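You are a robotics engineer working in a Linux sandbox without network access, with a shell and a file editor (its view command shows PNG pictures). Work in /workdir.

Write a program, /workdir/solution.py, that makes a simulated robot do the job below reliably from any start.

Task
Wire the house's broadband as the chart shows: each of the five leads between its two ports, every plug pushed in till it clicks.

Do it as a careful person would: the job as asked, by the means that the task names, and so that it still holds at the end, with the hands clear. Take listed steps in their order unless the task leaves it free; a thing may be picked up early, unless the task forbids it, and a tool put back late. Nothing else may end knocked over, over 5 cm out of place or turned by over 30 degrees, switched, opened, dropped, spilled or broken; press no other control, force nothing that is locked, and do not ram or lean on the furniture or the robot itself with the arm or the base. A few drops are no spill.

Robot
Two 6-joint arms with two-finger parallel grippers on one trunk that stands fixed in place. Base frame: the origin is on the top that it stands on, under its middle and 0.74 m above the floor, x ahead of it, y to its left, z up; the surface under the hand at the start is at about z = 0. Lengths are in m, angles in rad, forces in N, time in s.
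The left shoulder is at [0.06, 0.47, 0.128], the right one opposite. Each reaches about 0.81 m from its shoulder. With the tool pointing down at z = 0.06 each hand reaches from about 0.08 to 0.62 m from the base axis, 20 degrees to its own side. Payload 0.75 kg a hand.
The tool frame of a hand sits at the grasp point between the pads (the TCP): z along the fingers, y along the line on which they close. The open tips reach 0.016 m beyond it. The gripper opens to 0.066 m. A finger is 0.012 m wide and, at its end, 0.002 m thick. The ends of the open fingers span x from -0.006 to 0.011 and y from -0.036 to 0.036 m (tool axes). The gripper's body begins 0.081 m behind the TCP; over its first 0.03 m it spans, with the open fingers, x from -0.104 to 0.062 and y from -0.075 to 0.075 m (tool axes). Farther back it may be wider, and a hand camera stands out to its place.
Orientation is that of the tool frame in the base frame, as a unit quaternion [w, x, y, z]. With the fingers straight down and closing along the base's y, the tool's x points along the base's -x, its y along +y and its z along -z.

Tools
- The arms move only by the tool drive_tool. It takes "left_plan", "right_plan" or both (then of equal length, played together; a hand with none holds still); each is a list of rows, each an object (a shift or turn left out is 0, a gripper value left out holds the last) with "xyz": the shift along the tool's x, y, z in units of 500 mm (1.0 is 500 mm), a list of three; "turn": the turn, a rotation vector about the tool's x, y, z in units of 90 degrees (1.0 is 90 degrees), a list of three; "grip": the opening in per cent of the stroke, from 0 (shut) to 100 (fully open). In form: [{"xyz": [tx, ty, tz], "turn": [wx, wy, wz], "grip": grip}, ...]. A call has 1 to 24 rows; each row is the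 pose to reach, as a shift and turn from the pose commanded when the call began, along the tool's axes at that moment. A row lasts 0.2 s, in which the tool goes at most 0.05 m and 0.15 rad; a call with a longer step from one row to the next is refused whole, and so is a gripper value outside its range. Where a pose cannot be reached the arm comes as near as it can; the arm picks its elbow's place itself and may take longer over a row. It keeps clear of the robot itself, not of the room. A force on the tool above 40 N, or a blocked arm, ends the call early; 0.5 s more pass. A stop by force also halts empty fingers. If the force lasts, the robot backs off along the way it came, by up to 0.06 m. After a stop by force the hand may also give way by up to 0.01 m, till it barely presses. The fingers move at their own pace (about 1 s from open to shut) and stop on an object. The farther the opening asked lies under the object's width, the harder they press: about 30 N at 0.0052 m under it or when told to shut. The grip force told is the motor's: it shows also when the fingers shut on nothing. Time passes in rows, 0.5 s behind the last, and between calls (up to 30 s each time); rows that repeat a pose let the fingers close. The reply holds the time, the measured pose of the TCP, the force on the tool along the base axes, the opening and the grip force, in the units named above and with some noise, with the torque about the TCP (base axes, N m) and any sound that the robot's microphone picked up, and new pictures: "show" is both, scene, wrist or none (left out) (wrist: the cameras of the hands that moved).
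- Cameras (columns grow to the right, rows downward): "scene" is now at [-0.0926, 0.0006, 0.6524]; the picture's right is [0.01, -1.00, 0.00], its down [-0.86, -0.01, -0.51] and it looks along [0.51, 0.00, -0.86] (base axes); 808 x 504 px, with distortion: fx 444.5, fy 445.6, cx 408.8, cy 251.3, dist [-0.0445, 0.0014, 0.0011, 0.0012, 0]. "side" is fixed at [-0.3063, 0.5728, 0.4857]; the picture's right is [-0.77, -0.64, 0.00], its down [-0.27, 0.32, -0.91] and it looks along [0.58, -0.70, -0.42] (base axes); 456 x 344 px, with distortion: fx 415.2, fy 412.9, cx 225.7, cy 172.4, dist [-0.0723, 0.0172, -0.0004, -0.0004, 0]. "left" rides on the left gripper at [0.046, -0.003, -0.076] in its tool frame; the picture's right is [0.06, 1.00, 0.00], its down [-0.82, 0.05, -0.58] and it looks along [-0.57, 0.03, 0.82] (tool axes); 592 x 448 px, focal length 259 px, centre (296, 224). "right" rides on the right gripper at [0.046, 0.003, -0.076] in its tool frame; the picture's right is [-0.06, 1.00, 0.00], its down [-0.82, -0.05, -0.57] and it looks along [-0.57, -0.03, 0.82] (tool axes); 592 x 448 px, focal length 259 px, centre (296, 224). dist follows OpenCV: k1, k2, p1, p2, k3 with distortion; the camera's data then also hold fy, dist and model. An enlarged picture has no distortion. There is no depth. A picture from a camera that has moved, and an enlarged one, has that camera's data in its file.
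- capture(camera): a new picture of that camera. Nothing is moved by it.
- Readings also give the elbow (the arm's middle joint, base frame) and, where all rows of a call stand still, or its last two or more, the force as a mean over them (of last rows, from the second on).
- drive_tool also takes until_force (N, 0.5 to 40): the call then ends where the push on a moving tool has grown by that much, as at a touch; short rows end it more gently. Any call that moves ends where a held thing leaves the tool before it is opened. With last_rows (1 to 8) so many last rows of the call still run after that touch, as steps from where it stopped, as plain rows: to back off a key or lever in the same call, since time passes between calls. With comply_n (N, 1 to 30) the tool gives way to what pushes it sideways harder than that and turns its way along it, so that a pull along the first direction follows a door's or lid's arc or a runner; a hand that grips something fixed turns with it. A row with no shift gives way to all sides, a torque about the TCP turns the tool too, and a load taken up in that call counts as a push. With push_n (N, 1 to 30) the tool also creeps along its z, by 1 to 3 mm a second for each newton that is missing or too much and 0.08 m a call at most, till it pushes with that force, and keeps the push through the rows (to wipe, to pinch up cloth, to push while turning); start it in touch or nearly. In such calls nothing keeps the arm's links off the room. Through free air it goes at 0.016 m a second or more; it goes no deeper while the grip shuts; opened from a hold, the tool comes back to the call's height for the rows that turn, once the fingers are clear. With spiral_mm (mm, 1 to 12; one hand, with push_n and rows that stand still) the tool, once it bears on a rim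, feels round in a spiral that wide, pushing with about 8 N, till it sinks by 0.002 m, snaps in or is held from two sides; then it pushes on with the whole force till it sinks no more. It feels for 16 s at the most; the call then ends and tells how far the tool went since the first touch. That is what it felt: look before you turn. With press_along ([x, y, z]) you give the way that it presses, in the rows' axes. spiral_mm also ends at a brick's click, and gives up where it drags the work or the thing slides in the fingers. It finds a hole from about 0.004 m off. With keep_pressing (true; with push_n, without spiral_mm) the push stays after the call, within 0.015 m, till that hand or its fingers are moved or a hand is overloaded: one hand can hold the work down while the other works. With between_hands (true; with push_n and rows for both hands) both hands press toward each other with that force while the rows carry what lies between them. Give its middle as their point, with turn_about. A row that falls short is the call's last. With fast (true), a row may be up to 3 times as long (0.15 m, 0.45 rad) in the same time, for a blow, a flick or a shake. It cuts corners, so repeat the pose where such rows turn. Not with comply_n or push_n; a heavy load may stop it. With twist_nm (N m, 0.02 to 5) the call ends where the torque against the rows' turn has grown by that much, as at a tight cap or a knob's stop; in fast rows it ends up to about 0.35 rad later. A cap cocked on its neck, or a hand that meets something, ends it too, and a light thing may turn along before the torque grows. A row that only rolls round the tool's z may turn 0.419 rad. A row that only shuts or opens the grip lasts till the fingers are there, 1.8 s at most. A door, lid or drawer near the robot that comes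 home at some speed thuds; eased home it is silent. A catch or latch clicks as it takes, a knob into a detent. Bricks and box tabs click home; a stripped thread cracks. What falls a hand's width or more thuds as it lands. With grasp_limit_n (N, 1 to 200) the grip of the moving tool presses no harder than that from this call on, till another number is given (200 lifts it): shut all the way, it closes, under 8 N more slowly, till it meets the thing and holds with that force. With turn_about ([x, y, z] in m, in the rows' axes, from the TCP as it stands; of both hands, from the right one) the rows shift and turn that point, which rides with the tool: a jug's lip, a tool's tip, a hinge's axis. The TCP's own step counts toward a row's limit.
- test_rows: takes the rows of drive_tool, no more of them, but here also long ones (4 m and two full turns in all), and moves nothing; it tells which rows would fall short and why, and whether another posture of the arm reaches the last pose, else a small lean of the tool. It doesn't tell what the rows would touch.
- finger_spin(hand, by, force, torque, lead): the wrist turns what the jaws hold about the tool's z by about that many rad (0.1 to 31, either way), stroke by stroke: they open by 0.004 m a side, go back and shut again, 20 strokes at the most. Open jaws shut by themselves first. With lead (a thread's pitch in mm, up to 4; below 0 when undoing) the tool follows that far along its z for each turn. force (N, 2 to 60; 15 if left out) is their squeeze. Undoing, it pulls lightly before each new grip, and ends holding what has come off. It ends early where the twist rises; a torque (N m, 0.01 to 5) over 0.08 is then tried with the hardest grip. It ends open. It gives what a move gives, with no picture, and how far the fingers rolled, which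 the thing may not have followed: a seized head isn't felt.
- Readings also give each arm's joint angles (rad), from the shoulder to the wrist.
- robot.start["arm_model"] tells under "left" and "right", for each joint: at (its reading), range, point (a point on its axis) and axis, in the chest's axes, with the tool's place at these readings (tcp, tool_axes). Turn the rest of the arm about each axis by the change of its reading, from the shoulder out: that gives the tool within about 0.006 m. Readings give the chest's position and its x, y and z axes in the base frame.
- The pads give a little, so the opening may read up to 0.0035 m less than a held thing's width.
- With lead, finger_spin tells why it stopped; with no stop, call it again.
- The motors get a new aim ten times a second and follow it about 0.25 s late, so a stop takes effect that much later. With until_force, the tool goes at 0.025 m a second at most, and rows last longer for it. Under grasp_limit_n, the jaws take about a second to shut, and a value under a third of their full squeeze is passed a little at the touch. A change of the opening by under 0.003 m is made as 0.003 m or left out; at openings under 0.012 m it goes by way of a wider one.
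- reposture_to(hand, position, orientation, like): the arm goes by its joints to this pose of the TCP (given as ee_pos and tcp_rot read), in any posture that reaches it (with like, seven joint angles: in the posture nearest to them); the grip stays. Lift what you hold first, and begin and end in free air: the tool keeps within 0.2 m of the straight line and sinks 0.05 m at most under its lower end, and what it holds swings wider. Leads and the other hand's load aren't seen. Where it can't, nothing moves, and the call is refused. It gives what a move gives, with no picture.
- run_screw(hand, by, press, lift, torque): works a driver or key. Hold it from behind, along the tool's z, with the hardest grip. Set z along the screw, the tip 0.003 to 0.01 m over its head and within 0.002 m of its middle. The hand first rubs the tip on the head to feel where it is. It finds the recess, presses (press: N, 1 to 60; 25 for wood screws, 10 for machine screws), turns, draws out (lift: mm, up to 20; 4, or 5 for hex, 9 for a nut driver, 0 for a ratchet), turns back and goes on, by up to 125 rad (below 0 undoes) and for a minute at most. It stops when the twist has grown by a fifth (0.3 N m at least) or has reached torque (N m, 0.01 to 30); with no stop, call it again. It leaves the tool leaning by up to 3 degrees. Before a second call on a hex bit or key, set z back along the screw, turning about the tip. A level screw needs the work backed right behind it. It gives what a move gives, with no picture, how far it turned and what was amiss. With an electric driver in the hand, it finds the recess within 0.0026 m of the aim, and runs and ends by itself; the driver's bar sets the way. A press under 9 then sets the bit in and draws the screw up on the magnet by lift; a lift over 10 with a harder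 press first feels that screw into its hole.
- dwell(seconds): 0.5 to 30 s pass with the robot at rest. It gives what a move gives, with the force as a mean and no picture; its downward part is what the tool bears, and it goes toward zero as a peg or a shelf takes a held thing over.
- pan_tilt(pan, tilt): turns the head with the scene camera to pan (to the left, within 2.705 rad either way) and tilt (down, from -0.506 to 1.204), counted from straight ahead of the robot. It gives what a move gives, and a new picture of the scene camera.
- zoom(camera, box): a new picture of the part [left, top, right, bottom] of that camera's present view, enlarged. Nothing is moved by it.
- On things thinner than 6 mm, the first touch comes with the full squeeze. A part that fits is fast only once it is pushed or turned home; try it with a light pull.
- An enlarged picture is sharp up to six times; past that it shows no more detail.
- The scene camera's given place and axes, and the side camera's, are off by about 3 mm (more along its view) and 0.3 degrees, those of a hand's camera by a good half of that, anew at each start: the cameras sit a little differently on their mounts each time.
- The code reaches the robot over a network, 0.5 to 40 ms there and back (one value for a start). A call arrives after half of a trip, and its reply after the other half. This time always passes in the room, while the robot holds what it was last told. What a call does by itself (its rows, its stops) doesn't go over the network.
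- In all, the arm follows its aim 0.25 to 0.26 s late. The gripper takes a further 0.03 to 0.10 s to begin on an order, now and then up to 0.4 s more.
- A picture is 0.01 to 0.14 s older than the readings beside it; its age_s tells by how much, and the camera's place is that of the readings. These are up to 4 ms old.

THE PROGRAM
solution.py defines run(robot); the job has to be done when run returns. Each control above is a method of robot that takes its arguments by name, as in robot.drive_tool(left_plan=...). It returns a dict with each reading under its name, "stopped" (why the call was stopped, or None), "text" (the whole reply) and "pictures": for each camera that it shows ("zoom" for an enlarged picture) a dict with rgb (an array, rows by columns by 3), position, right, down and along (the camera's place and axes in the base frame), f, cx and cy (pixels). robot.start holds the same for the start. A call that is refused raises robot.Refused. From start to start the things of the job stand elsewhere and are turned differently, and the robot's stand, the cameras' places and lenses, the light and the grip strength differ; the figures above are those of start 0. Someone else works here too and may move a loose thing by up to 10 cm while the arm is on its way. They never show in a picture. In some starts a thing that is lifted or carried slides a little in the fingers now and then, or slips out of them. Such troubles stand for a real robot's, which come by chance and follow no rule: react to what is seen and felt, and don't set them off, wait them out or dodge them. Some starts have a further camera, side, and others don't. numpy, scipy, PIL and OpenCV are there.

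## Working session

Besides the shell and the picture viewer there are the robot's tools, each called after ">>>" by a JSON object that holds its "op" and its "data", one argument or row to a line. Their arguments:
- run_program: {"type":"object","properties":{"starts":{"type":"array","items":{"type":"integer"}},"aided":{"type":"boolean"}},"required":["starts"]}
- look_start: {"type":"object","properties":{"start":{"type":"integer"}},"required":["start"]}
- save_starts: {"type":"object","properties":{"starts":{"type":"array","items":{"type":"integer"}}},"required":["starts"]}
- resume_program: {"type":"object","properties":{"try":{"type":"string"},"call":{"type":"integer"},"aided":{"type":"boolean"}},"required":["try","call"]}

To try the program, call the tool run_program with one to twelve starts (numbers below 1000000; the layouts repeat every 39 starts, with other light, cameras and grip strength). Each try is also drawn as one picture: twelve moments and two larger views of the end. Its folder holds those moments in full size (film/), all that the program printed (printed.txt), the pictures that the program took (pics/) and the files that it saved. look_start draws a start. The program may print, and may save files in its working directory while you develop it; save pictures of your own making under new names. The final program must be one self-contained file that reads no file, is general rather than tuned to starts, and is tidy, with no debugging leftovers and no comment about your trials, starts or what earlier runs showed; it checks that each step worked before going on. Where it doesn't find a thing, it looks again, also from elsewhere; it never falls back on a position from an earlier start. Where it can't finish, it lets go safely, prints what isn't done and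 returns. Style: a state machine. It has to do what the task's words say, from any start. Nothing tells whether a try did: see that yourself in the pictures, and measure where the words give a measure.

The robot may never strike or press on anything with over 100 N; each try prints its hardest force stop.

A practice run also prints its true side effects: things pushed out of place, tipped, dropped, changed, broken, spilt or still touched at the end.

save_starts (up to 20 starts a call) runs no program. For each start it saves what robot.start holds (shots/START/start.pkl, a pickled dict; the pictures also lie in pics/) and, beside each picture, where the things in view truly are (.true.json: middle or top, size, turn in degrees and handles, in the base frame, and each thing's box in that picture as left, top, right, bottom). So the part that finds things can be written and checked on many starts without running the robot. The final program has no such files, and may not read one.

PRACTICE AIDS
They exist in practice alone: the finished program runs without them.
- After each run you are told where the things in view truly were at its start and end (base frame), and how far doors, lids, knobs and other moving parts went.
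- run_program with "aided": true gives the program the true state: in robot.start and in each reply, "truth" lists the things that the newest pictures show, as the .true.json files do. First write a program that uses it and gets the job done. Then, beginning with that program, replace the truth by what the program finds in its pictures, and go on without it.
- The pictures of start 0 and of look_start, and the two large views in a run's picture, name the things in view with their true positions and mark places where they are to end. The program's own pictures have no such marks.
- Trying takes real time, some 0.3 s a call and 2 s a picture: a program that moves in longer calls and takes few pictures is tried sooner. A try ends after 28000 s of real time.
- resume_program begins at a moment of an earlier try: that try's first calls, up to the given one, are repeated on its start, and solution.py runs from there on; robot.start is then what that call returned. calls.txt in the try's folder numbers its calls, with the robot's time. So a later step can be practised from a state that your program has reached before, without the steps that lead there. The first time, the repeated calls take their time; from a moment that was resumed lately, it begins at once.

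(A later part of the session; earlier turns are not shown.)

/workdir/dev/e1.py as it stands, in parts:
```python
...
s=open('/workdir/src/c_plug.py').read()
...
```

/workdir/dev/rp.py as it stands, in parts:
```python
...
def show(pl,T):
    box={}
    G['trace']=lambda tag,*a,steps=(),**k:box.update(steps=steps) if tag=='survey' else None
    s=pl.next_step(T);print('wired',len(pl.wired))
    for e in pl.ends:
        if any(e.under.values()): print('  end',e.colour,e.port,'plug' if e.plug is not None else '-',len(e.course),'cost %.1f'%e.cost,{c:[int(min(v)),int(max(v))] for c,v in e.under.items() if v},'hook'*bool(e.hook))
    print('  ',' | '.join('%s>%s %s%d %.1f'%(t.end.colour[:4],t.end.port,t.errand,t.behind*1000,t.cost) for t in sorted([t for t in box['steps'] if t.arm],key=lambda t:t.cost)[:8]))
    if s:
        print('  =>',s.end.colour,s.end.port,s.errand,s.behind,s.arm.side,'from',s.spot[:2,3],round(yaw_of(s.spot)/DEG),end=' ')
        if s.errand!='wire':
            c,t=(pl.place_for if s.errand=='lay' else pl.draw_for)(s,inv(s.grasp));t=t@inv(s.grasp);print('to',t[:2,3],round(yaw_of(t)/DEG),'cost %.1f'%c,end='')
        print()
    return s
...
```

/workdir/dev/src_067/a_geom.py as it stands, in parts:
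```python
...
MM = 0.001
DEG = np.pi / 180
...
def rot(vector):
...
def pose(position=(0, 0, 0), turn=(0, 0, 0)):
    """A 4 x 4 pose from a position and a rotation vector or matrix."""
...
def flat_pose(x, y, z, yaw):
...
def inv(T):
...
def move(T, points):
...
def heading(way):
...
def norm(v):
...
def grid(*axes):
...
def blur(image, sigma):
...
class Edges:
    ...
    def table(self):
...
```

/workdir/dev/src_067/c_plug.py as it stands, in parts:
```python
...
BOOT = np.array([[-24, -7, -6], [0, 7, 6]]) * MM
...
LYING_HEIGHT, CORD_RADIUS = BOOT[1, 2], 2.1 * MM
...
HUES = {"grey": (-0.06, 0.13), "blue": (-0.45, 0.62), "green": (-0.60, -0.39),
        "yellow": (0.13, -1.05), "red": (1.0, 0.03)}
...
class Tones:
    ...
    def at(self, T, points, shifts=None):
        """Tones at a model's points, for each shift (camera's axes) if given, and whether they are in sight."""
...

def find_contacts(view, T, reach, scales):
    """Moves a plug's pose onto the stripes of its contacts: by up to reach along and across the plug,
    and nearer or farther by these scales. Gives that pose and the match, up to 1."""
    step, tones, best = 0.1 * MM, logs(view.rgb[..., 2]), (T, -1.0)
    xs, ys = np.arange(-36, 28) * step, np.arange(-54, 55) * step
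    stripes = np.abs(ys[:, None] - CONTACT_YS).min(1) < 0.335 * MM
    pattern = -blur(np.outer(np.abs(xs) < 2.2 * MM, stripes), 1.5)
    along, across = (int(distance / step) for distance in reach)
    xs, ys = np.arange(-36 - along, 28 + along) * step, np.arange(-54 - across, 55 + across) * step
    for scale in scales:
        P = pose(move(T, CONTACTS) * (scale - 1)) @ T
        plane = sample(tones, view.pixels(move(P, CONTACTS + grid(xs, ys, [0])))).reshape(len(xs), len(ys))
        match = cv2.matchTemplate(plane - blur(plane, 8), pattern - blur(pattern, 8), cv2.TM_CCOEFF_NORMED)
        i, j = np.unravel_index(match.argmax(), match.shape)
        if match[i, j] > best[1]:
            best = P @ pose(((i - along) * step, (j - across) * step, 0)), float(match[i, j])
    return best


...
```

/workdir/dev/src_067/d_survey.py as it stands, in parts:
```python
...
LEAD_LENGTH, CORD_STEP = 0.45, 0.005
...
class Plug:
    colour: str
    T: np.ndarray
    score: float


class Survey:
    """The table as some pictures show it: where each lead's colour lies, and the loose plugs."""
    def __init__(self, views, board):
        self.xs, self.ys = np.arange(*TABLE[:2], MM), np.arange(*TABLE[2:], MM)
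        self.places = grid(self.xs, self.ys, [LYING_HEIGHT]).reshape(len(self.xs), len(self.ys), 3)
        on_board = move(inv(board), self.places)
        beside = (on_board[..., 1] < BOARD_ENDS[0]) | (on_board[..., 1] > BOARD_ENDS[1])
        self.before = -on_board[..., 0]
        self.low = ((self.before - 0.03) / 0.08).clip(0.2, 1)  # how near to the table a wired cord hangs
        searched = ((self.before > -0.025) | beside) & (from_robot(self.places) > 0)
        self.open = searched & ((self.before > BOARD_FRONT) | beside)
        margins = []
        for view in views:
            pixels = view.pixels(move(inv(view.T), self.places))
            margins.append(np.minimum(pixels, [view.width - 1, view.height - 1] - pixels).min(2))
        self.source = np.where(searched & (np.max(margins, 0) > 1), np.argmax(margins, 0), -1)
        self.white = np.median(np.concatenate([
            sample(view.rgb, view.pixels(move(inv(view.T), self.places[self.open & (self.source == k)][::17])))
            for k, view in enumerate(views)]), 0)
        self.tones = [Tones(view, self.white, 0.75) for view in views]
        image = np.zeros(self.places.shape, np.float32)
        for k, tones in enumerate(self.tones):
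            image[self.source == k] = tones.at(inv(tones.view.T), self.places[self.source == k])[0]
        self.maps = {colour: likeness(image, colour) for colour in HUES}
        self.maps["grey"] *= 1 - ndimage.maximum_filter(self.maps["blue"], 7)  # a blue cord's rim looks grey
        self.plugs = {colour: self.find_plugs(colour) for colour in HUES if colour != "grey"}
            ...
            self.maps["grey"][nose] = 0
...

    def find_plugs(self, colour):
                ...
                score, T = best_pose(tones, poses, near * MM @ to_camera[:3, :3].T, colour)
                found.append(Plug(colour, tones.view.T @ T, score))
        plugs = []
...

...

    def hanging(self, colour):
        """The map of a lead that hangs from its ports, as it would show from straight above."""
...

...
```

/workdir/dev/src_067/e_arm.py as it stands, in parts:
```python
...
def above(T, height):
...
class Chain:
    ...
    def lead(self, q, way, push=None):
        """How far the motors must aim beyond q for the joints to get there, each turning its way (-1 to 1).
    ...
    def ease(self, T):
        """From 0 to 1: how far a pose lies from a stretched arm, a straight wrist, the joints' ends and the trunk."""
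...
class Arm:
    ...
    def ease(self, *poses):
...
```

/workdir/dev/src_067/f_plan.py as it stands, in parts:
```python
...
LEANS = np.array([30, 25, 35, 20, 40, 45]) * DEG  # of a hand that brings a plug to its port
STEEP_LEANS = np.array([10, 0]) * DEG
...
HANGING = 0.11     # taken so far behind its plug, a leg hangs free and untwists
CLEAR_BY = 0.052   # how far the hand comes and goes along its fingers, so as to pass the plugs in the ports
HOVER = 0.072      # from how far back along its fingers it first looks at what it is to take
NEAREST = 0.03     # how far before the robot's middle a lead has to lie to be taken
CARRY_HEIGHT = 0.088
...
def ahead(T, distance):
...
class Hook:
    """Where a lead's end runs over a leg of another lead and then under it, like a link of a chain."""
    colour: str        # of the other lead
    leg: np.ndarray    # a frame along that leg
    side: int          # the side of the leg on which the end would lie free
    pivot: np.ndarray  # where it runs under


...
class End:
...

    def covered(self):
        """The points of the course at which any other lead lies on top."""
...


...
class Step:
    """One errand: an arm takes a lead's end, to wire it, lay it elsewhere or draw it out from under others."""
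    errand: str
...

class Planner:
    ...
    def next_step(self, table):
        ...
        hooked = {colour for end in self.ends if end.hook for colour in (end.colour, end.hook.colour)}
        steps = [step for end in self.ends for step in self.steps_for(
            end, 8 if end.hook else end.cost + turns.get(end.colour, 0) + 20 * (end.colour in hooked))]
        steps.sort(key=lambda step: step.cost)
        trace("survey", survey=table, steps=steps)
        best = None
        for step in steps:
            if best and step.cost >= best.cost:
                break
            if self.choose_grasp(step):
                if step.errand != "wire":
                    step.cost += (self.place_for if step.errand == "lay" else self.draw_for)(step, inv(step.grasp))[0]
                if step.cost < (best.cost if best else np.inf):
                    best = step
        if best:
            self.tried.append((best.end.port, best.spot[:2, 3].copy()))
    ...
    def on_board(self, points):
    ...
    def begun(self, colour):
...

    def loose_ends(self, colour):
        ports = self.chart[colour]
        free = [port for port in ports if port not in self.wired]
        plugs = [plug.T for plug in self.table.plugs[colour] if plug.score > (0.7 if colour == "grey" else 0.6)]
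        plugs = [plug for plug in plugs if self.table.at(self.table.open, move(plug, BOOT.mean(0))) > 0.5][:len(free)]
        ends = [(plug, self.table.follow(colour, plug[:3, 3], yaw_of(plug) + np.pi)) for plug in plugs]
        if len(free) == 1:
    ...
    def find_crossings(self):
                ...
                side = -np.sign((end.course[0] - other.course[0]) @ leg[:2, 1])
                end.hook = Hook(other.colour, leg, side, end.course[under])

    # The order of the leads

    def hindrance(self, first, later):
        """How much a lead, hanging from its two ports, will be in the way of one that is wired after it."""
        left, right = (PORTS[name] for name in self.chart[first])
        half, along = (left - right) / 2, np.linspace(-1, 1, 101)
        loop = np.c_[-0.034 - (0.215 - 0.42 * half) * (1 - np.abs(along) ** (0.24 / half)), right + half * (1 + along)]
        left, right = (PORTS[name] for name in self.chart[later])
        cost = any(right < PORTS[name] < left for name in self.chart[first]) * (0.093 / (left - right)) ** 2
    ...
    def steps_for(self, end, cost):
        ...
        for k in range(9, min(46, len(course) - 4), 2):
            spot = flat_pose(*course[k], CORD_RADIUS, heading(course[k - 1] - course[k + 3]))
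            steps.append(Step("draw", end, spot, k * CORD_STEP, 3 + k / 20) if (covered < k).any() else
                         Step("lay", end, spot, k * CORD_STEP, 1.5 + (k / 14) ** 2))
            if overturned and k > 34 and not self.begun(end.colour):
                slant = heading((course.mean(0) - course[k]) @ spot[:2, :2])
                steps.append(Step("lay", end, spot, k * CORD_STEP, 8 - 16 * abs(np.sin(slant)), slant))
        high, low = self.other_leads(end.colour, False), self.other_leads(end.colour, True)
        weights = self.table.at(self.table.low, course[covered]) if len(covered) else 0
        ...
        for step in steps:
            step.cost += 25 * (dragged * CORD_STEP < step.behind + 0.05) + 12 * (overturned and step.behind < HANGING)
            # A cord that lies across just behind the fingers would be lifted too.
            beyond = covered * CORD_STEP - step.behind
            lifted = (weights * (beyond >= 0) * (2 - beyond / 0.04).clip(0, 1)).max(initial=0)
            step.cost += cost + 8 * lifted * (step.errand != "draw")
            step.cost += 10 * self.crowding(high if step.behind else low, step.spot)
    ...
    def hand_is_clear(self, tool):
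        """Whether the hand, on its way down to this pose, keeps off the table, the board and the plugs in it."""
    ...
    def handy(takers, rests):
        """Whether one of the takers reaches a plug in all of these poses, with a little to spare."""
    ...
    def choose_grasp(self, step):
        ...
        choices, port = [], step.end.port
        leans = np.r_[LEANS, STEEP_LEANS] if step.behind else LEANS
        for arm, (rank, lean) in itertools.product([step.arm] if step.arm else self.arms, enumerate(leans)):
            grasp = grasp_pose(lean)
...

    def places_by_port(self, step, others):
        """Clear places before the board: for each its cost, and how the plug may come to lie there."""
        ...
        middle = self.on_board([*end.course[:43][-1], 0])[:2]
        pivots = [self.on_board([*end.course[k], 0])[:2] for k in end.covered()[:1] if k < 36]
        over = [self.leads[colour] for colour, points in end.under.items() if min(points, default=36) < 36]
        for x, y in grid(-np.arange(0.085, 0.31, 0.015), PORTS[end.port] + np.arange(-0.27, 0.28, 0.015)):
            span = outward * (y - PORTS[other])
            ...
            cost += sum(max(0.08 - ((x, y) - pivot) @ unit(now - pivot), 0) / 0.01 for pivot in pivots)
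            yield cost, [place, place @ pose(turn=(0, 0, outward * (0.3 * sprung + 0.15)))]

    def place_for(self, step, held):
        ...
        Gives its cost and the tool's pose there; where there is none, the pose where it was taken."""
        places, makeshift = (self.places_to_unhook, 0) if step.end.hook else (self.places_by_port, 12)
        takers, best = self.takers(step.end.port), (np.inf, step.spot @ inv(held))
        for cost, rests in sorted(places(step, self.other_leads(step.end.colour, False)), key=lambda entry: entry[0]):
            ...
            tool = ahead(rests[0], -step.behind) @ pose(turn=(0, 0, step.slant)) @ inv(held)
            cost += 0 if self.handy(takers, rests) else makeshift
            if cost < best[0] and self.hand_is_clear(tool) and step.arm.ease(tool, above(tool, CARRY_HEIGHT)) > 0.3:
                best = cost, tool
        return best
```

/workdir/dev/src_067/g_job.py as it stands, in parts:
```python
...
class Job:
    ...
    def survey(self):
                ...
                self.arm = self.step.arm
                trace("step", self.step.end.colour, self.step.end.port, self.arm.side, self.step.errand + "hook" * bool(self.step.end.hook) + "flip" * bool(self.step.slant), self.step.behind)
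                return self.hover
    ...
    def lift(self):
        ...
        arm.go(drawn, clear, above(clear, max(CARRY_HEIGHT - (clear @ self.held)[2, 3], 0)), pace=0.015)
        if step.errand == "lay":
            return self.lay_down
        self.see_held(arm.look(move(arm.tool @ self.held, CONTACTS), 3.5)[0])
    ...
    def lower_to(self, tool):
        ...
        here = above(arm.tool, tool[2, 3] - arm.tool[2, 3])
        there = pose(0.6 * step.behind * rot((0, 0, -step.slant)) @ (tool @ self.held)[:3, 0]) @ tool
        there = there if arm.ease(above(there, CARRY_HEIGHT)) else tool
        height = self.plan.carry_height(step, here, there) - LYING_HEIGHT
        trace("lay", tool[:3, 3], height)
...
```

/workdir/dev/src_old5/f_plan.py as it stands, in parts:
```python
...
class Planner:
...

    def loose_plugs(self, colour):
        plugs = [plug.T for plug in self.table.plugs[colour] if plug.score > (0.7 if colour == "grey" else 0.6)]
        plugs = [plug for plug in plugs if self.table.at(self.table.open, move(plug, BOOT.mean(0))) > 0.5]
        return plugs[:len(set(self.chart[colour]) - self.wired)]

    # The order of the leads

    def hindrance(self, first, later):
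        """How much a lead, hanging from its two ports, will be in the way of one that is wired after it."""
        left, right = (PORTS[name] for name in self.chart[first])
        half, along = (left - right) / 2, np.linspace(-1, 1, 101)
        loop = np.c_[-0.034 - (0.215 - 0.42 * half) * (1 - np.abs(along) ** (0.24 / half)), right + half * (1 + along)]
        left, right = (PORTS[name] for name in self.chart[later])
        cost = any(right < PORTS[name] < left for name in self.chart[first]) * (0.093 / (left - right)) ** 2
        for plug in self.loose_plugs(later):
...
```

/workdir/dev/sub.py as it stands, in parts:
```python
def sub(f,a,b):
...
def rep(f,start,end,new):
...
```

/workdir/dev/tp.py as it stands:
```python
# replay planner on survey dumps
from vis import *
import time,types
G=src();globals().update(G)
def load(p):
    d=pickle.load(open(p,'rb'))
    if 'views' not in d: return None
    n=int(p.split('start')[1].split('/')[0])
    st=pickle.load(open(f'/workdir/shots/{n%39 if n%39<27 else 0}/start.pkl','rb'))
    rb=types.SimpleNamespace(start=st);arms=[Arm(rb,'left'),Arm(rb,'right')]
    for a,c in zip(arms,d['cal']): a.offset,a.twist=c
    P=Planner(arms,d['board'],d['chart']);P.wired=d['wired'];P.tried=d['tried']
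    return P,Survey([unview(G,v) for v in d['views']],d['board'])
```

```bash
cd /workdir/dev && python3 - <<'EOF'
from sub import *
sub('c','''def find_contacts(view''','''def nose_is_plain(tones, T):
    """Whether a plug's nose shows nothing of its contacts, as when it lies on its back or on its side."""
    strip, _ = tones.at(T, grid(np.arange(3, 10.6, 0.5), [-2, 0, 2], [4]) * MM)
    return np.ptp(strip.reshape(-1, 3, 3).mean(1), axis=0).max() < 0.2


def find_contacts(view''')
sub('s','''    score: float

''','''    score: float
    overturned: bool

''')
sub('s','Plug(colour, tones.view.T @ T, score)','Plug(colour, tones.view.T @ T, score, nose_is_plain(tones, T))')
sub('s','''        self.maps = {colour: likeness''','''        self.shade = image.mean(2)
        self.maps = {colour: likeness''')
sub('s','''    def hanging(self, colour):''','''    def own_crossing(self, course):
        """The two points at which a course crosses itself, or none. The upper strand, whose shade runs on
        unbroken, comes first."""
        def strand(k):
            return flat_pose(*course[k - 1:k + 2].mean(0), 0, heading(course[k + 2] - course[k - 2]))

        def unevenness(k):
            shades = self.at(self.shade, move(strand(k), grid(range(-7, 8), [-1, 0, 1], [0]) * MM))
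            return np.abs(shades[3:] - shades[:-3]).mean()

        pairs = [(i, j) for i, j in itertools.combinations(range(4, len(course) - 2), 2) if j > i + 12]
        for i, j in sorted(pairs, key=lambda pair: norm(course[pair[0]] - course[pair[1]]))[:1]:
            before, after = (course[[i - 4, i + 4]] - course[j]) @ strand(j)[:2, 1]
            if norm(course[i] - course[j]) < 4 * MM and before * after < -(4 * MM) ** 2:
                return sorted((i, j), key=unevenness)
        return []

    def hanging(self, colour):''')
sub('p','''CLEAR_BY = 0.052''','''BEND = 48          # at this point of its course, a lead has the middle of the bend that it keeps by itself
CLEAR_BY = 0.052''')
sub('p','''"""Where a lead's end runs over a leg of another lead and then under it, like a link of a chain."""
    colour: str        # of the other lead''','''"""Where a lead's end runs over a leg of another lead and then under it, like a link of a chain,
    or lies across its own other leg."""
    colour: str        # of that leg''')
sub('p','''    pivot: np.ndarray  # where it runs under''','''    pivot: np.ndarray  # about which place the end is to swing''')
sub('p','''to wire it, lay it elsewhere or draw it out from under others."""''','''to wire it, lay it elsewhere or draw it out from under others,
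    or takes its bend, to turn the whole lead over."""''')
rep('p','''        steps = [step for end in self.ends for step in self.steps_for(''','''        steps.sort(''','''        steps = [step for end in self.ends for step in self.steps_for(
            end, 8 if end.hook else end.cost + turns.get(end.colour, 0) + 20 * (end.colour in hooked))]
''')
sub('p','''(self.place_for if step.errand == "lay" else self.draw_for)''','''(self.draw_for if step.errand == "draw" else self.place_for)''')
sub('p','''    def loose_ends(self, colour):
        ports = self.chart[colour]
        free = [port for port in ports if port not in self.wired]
        plugs = [plug.T for plug in self.table.plugs[colour] if plug.score > (0.7 if colour == "grey" else 0.6)]
        plugs = [plug for plug in plugs if self.table.at(self.table.open, move(plug, BOOT.mean(0))) > 0.5][:len(free)]
''','''    def loose_plugs(self, colour):
        return [plug for plug in self.table.plugs[colour] if plug.score > (0.7 if colour == "grey" else 0.6)
                and self.table.at(self.table.open, move(plug.T, BOOT.mean(0))) > 0.5][:2]

    def lies_overturned(self, colour):
        """Whether a whole lead lies the wrong way up."""
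        plain = sum(plug.overturned for plug in self.loose_plugs(colour))
        return not self.begun(colour) and (plain == 2 or self.overturned[colour] > 1)

    def loose_ends(self, colour):
        ports = self.chart[colour]
        free = [port for port in ports if port not in self.wired]
        plugs = [plug.T for plug in self.loose_plugs(colour)][:len(free)]
''')
sub('p','''                end.hook = Hook(other.colour, leg, side, end.course[under])
''','''                end.hook = Hook(other.colour, leg, side, end.course[under])
        for end in self.ends:
            course, (over, under) = end.course, self.table.own_crossing(end.course) or (0, 0)
            if under < over:
                end.under[end.colour] = [under]
            elif over < under and not self.begun(end.colour):
                leg = flat_pose(*course[-1], LYING_HEIGHT, heading(course[-1] - course[under - 4]))
                side = -np.sign((course[0] - course[under]) @ leg[:2, 1])
                end.hook = Hook(end.colour, leg, side, course[(over + under) // 2])
''')
sub('p','''            if overturned and k > 34 and not self.begun(end.colour):
                slant = heading((course.mean(0) - course[k]) @ spot[:2, :2])
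                steps.append(Step("lay", end, spot, k * CORD_STEP, 8 - 16 * abs(np.sin(slant)), slant))
''','''        for step in steps:
            step.cost += cost + 12 * (overturned and step.behind < HANGING)
            step.cost += 10 * (step.errand != "draw") * bool(end.under[end.colour] or self.lies_overturned(end.colour))
        if self.lies_overturned(end.colour):
            for k, arm in itertools.product(range(BEND - 13, min(BEND + 3, len(course) - 4), 3), self.arms):
                spot = end.spot_at(k)
                slant = heading((course.mean(0) - course[k]) @ spot[:2, :2])
                steps.append(Step("turn", end, spot, k * CORD_STEP, 6 + abs(k + 2 - BEND) / 2, slant, arm))
''')
sub('p','''            spot = flat_pose(*course[k], CORD_RADIUS, heading(course[k - 1] - course[k + 3]))
''','''            spot = end.spot_at(k)
''')
sub('p','''    def covered(self):''','''    def spot_at(self, k):
        """A frame like a plug's at this point of the course."""
        return flat_pose(*self.course[k], CORD_RADIUS, heading(self.course[k - 1] - self.course[k + 3]))

    def covered(self):''')
sub('p','''step.behind + 0.05) + 12 * (overturned and step.behind < HANGING)''','''step.behind + 0.05)
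            step.cost += 25 * (step.errand == "turn" and any(end.under[other] for other in HUES if other != end.colour))''')
sub('p','step.cost += cost + 8 * lifted','step.cost += 8 * lifted')
sub('p','''        leans = np.r_[LEANS, STEEP_LEANS] if step.behind else LEANS
''','''        leans = STEEP_LEANS if step.errand == "turn" else np.r_[LEANS, STEEP_LEANS] if step.behind else LEANS
''')
sub('p','''    def places_by_port(self, step, others):''','''    def places_to_turn(self, step, others):
        """Places with room for a whole lead."""
        others, room = blur(others, 8), grid(np.arange(-0.26, 0.05, 0.015), np.arange(-0.06, 0.07, 0.015), [0])
        barred = blur(self.table.open & (self.table.before > 0.035), 1) < 0.5
        for x, y, yaw in grid(np.arange(0.1, 0.42, 0.03), np.arange(-0.42, 0.43, 0.03), np.arange(-75, 76, 15) * DEG):
            place = flat_pose(x, y, LYING_HEIGHT, yaw)
            if ahead(place, -step.behind)[0, 3] > NEAREST:
                cost = self.table.at(others * 60 + barred * 40, move(place, room)).mean()
                yield cost + abs(yaw) + norm(step.end.course[0] - (x, y)) / 0.2, [place]

    def places_by_port(self, step, others):''')
sub('p','''        pivots = [self.on_board([*end.course[k], 0])[:2] for k in end.covered()[:1] if k < 36]
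        over = [self.leads[colour] for colour, points in end.under.items() if min(points, default=36) < 36]
''','''        near = BEND + 6 if tied else 36
        pivots = [self.on_board([*end.course[k], 0])[:2] for k in end.covered()[:1] if k < near]
        over = [self.leads[colour] for colour, points in end.under.items() if min(points, default=near) < near]
        bend = end.course[:BEND + 1][-1]
        leg = flat_pose(*bend, 0, heading(step.spot[:2, 3] - bend))
''')
sub('p','''            yield cost, [place, place @ pose''','''            along, aside, _ = move(inv(leg), taken[:3, 3])  # brought back past its bend, the leg would fold
            cost += max(0.07 - 0.3 * step.behind - np.hypot(max(along, 0), aside / 2), 0) / 0.005
            yield cost, [place, place @ pose''')
sub('p','''        places, makeshift = (self.places_to_unhook, 0) if step.end.hook else (self.places_by_port, 12)
''','''        places, makeshift = ((self.places_to_turn, 2) if step.errand == "turn" else
                             (self.places_to_unhook, 0) if step.end.hook else (self.places_by_port, 12))
        height = step.behind + 0.03 if step.errand == "turn" else CARRY_HEIGHT
''')
sub('p','''            cost += 0 if self.handy(takers, rests) else makeshift
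            if cost < best[0] and self.hand_is_clear(tool) and step.arm.ease(tool, above(tool, CARRY_HEIGHT)) > 0.3:
                best = cost, tool
''','''            if self.hand_is_clear(tool) and step.arm.ease(tool, above(tool, height)) > 0.3:
                best = min(best, (cost + makeshift * (not self.handy(takers, rests)), tool), key=lambda entry: entry[0])
''')
sub('p','''others, room = blur(others, 8), grid(np.arange(-0.26, 0.05, 0.015), np.arange(-0.06, 0.07, 0.015), [0])
        barred = blur(self.table.open & (self.table.before > 0.035), 1) < 0.5
''','''room = grid(np.arange(-0.26, 0.05, 0.015), np.arange(-0.06, 0.07, 0.015), [0])
        taken_up = blur(60 * others + 40 * ~(self.table.open & (self.table.before > 0.035)), 8)
''')
sub('p','self.table.at(others * 60 + barred * 40, move','self.table.at(taken_up, move')
sub('g','''        if step.errand == "lay":
            return self.lay_down''','''        if step.errand != "wire":
            return self.lay_down''')
sub('g','''        there = pose(0.6 * step.behind * rot((0, 0, -step.slant)) @ (tool @ self.held)[:3, 0]) @ tool
        there = there if arm.ease(above(there, CARRY_HEIGHT)) else tool
''','''        leg = step.behind * rot((0, 0, -step.slant)) @ (tool @ self.held)[:3, 0]
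        parts, least = ((1.2, 0.9, 0.6), step.behind + 0.02) if step.errand == "turn" else ((0.6,), CARRY_HEIGHT)
        there = next((T for T in (pose(part * leg) @ tool for part in parts) if arm.ease(above(T, least))), tool)
''')
sub('g',' + "flip" * bool(self.step.slant)','')
sub('/workdir/dev/rp.py',"(pl.place_for if s.errand=='lay' else pl.draw_for)","(pl.place_for if s.errand!='draw' else pl.draw_for)")
EOF
time python3 rp.py 067_start27 0,1,9,13,14,15,18;  python3 rp.py 067_start28 0,8; cat rs2.py; cat few.py; cat mkb.py
```

```text
0 wired 0
  end green LAN 1 plug 91 cost 5.1 {'red': [64, 65]} 
  end green ROOM 2 plug 91 cost 0.0 {'red': [32, 33]} hook
  end red LAN 2 plug 91 cost 1.5 {'green': [23, 23]} 
  end red ROOM 4 plug 91 cost 0.0 {'green': [75, 75]} 
   blue>ROOM 1 turn235 6.5 | blue>ROOM 1 turn220 7.0 | blue>ROOM 1 turn220 7.0 | blue>ROOM 1 turn235 7.6 | blue>ROOM 1 turn250 8.0 | blue>ROOM 1 turn250 8.0 | blue>ROOM 1 turn250 8.0 | blue>ROOM 1 turn250 8.0
  => blue ROOM 1 turn 0.23500000000000001 right from [ 0.141 -0.13 ] -84 to [ 0.113 -0.059] 67 cost 1.1
1 wired 0
  end green LAN 1 plug 91 cost 5.1 {'red': [62, 63]} 
  end green ROOM 2 plug 91 cost 0.0 {'red': [34, 35]} 
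   blue>ROOM 1 turn235 6.5 | blue>ROOM 1 turn220 7.0 | blue>ROOM 1 turn220 7.0 | blue>ROOM 1 turn235 7.6 | blue>ROOM 1 turn250 8.0 | blue>ROOM 1 turn250 8.0 | blue>ROOM 1 turn250 8.0 | blue>ROOM 1 turn250 8.0
  => blue ROOM 1 turn 0.23500000000000001 right from [ 0.141 -0.13 ] -82 to [ 0.105 -0.12 ] 80 cost 1.1
9 wired 6
  end blue ROOM 1 plug 91 cost 3.7 {'red': [12, 13]} hook
   blue>ROOM 1 turn235 6.5 | blue>ROOM 1 turn220 7.0 | blue>ROOM 1 turn250 8.0 | blue>ROOM 1 turn235 8.9 | blue>ROOM 1 turn220 9.4 | blue>ROOM 1 turn190 10.0 | blue>ROOM 1 turn190 10.0 | blue>ROOM 1 turn250 10.4
  => blue ROOM 1 turn 0.23500000000000001 left from [ 0.147 -0.1  ] -126 to [0.072 0.174] 41 cost 2.4
13 wired 6
   blue>LAN 3 turn190 10.0 | blue>LAN 3 turn190 10.0 | blue>LAN 3 turn175 13.1 | blue>LAN 3 turn175 13.2
  => blue LAN 3 turn 0.17500000000000002 left from [0.11  0.007] -28 to [0.068 0.147] -50 cost 1.6
14 wired 6
  end blue LAN 3 plug 91 cost 0.0 {'blue': [23, 23]} 
  end yellow ROOM 3 plug 91 cost 5.8 {'blue': [74, 77]} 
  end yellow LAN 4 plug 91 cost 0.0 {'blue': [21, 23]} 
   blue>ROOM 1 lay195 17.4 | blue>ROOM 1 lay45 inf | blue>ROOM 1 lay55 inf | blue>ROOM 1 lay65 inf | blue>ROOM 1 lay75 inf | blue>ROOM 1 lay85 inf | blue>ROOM 1 lay95 inf | blue>ROOM 1 lay105 inf
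  => blue ROOM 1 lay 0.195 left from [ 0.145 -0.024] -79 to [ 0.158 -0.007] -95 cost 0.2
15 wired 7
  end blue ROOM 1 plug 91 cost 0.0 {'blue': [27, 27]} 
  end blue ROOM 1 - 91 cost 4.0 {'blue': [22, 22]} 
   blue>ROOM 1 draw165 7.3 | blue>ROOM 1 draw175 7.9 | blue>ROOM 1 draw185 8.8 | blue>ROOM 1 draw195 9.4 | blue>ROOM 1 draw205 inf | blue>ROOM 1 draw215 inf | blue>ROOM 1 draw225 inf
  => blue ROOM 1 draw 0.165 left from [0.316 0.068] -82 to [0.376 0.217] -112 cost 2.6
18 wired 7
   blue>ROOM 1 lay0 1.5
  => blue ROOM 1 lay 0 left from [ 0.217 -0.119] -99 to [ 0.179 -0.113] -48 cost 0.2
0 wired 0
  end blue ROOM 1 plug 91 cost 0.0 {'green': [53, 54]} 
  end blue LAN 3 plug 91 cost 0.0 {'green': [43, 44]} hook
  end green ROOM 2 plug 91 cost 0.0 {'blue': [22, 22]} 
  end green LAN 1 plug 91 cost 4.6 {'blue': [74, 75]} 
  end red ROOM 4 plug 91 cost 4.0 {'blue': [30, 55], 'green': [48, 48]} 
  end red LAN 2 plug 91 cost 4.6 {'blue': [43, 68], 'green': [50, 50]} 
   blue>LAN 3 lay0 10.1
  => blue LAN 3 lay 0 left from [ 0.347 -0.015] -33 to [0.39  0.142] 17 cost 0.6
8 wired 7
  end red ROOM 4 plug 91 cost 0.0 {'green': [37, 38]} 
  end red ROOM 4 - 91 cost 4.0 {'green': [31, 31]} 
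   red>ROOM 4 lay55 8.7 | red>ROOM 4 lay85 10.6 | red>ROOM 4 lay45 10.8 | red>ROOM 4 lay95 10.8 | red>ROOM 4 lay65 11.0 | red>ROOM 4 lay75 12.0 | red>ROOM 4 lay75 12.1 | red>ROOM 4 lay105 14.2
  => red ROOM 4 lay 0.055 right from [0.397 0.005] 38 to [0.329 0.001] -12 cost 3.5
import types
MODEL={'left': {'at': [1.07163, 0.45396, 0.0, 0.7491, -0.00017, 1.95774, 1.06605], 'range': [[-3.05433, 3.05433], [-1.81514, 1.22173], [0.0, 0.0], [0.03491, 3.10669], [-3.05433, 3.05433], [-1.8326, 2.19911], [-3.05433, 3.05433]], 'point': [[0.06, 0.47, -0.048], [0.06, 0.47, 0.0], [0.06, 0.47, 0.0], [0.1486, 0.3075, 0.2435], [0.2379, 0.1437, 0.3155], [0.2826, 0.0618, 0.3514], [0.2817, 0.0635, 0.2467]], 'axis': [[0.0, 0.0, -1.0], [0.878, 0.4787, 0.0], [0.0, 0.0, 0.0], [0.878, 0.4787, 0.0], [-0.4467, 0.8192, -0.3596], [0.8779, 0.4788, 0.0002], [0.009, -0.0168, 0.9998]], 'slides': [False, False, False, False, False, False, False], 'tcp': [0.2809, 0.0651, 0.1517], 'tool_axes': [[-1.0, 0.0046, 0.0083], [0.0048, 0.9998, 0.0168], [-0.0082, 0.0168, -0.9998]]}, 'right': {'at': [0.68399, 0.02566, 0.0, 1.43204, -0.00017, 1.6989, 0.6805], 'range': [[-3.05433, 3.05433], [-1.81514, 1.22173], [0.0, 0.0], [0.03491, 3.10669], [-3.05433, 3.05433], [-1.8326, 2.19911], [-3.05433, 3.05433]], 'point': [[0.06, -0.47, -0.048], [0.06, -0.47, 0.0], [0.06, -0.47, 0.0], [0.1121, -0.4275, 0.2984], [0.2661, -0.3019, 0.321], [0.3431, -0.2391, 0.3322], [0.3419, -0.2402, 0.2275]], 'axis': [[0.0, 0.0, 1.0], [-0.6319, 0.775, 0.0], [0.0, 0.0, 0.0], [-0.6319, 0.775, 0.0], [0.7701, 0.6279, 0.1127], [-0.6319, 0.775, -0.0002], [-0.0116, -0.0097, -0.9999]], 'slides': [False, False, False, False, False, False, False], 'tcp': [0.3409, -0.2411, 0.1325], 'tool_axes': [[-0.9999, -0.0027, 0.0108], [-0.0028, 1.0, -0.0097], [-0.0108, -0.0097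, -0.9999]]}}
class _R:
    def __init__(s,r):
        s.r=r;s.start=dict(r.start);s.start['arm_model']=MODEL
        s.start['pictures']={k:r.capture(camera=k)['pictures'][k] for k in ('left','right')}
    def __getattr__(s,k): return getattr(s.r,k)
_ns2=Planner.next_step
def _y(self,table):
    if not self.tried:
        self.wired|={p for c,ps in self.chart.items() for p in ps if table.shows_plug(c,port_pose(self.board,p))>.5}
    return _ns2(self,table)
Planner.next_step=_y
MOST_ROUNDS=10
def run(robot): Job(_R(robot)).run()
_sp=sight_ports
def sight_ports(view,hidden,camera,board,ports,spread):
    fit=_sp(view,hidden,camera,board,ports,spread)
    if len(ports)>1:
        trace('calshare',fit.share(),fit.agree.sum());fit.agree=fit.visible.copy()
    return fit
MOST_ROUNDS=2
# writes dev/brd.py: the board and chart of an earlier try, for resuming
import sys,pickle,glob
for p in sorted(glob.glob(f'/workdir/runs/{sys.argv[1]}/s0*.pkl')):
    d=pickle.load(open(p,'rb'))
    if 'views' in d: break
open('/workdir/dev/brd.py','w').write(f"def find_board(v): return np.array({d['board'].tolist()})\ndef read_chart(v,b): return {d['chart']!r}\n")
open('/workdir/dev/brd.py','a').write(f"""CAL={[(o.tolist(),t.tolist()) for o,t in d['cal']]}
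def calibrate(self):
    for arm,(o,t) in zip(self.arms,CAL):
        arm.find_fingers();arm.offset,arm.twist=np.array(o),np.array(t)
    return self.survey
Job.calibrate=calibrate
""")
real	0m28.301s
user	0m28.879s
sys	0m0.616s
```

```bash
cd /workdir && ls && wc -l src/*.py && ls dev && diff -rq src dev/src_067
```

```text
dev
pics
runs
shots
solution.py
src
start0
  209 src/a_geom.py
   96 src/b_board.py
  225 src/c_plug.py
   66 src/d_chart.py
  168 src/d_survey.py
  276 src/e_arm.py
  405 src/f_plan.py
  400 src/g_job.py
 1845 total
an1.py
an10.py
an11.py
an12.py
an2.py
an3.py
an4.py
an5.py
an6.py
an7.py
an9.py
bad.py
brd.py
build.py
cal.pkl
cam.py
cl.py
col.py
cs.py
cs2.py
d1.py
e1.py
e2.py
e3.py
e4.py
e5.py
en.py
few.py
fing.py
fm.py
fz.py
geo1.py
geo2.py
geo3.py
geo4.py
hp.py
hz.py
kin.py
lg.sh
lib0.py
mkb.py
mont.py
own.py
pp.py
ps.py
r1.py
rp.py
rs.py
rs2.py
solution_067.py
src_067
src_old1
src_old2
src_old3
src_old4
src_old5
src_old6
src_old7
src_old8
st1.py
st2.py
sub.py
sum.py
sv.py
sv2.py
sx.py
sx2.py
t1.py
t2.py
t3.py
t4.py
t5.py
t6.py
t7.py
t8.py
t9.py
tb.py
tc.py
tc2.py
td.py
tf.py
tg.py
th.py
th2.py
tl.py
tl2.py
top.py
tp.py
tp2.py
tp3.py
tpit.py
tq.py
tr.py
tro.py
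ts.py
tw.py
v
vis.py
x0.py
x1.py
x2.py
Files src/c_plug.py and dev/src_067/c_plug.py differ
Files src/d_survey.py and dev/src_067/d_survey.py differ
Files src/f_plan.py and dev/src_067/f_plan.py differ
Files src/g_job.py and dev/src_067/g_job.py differ
```

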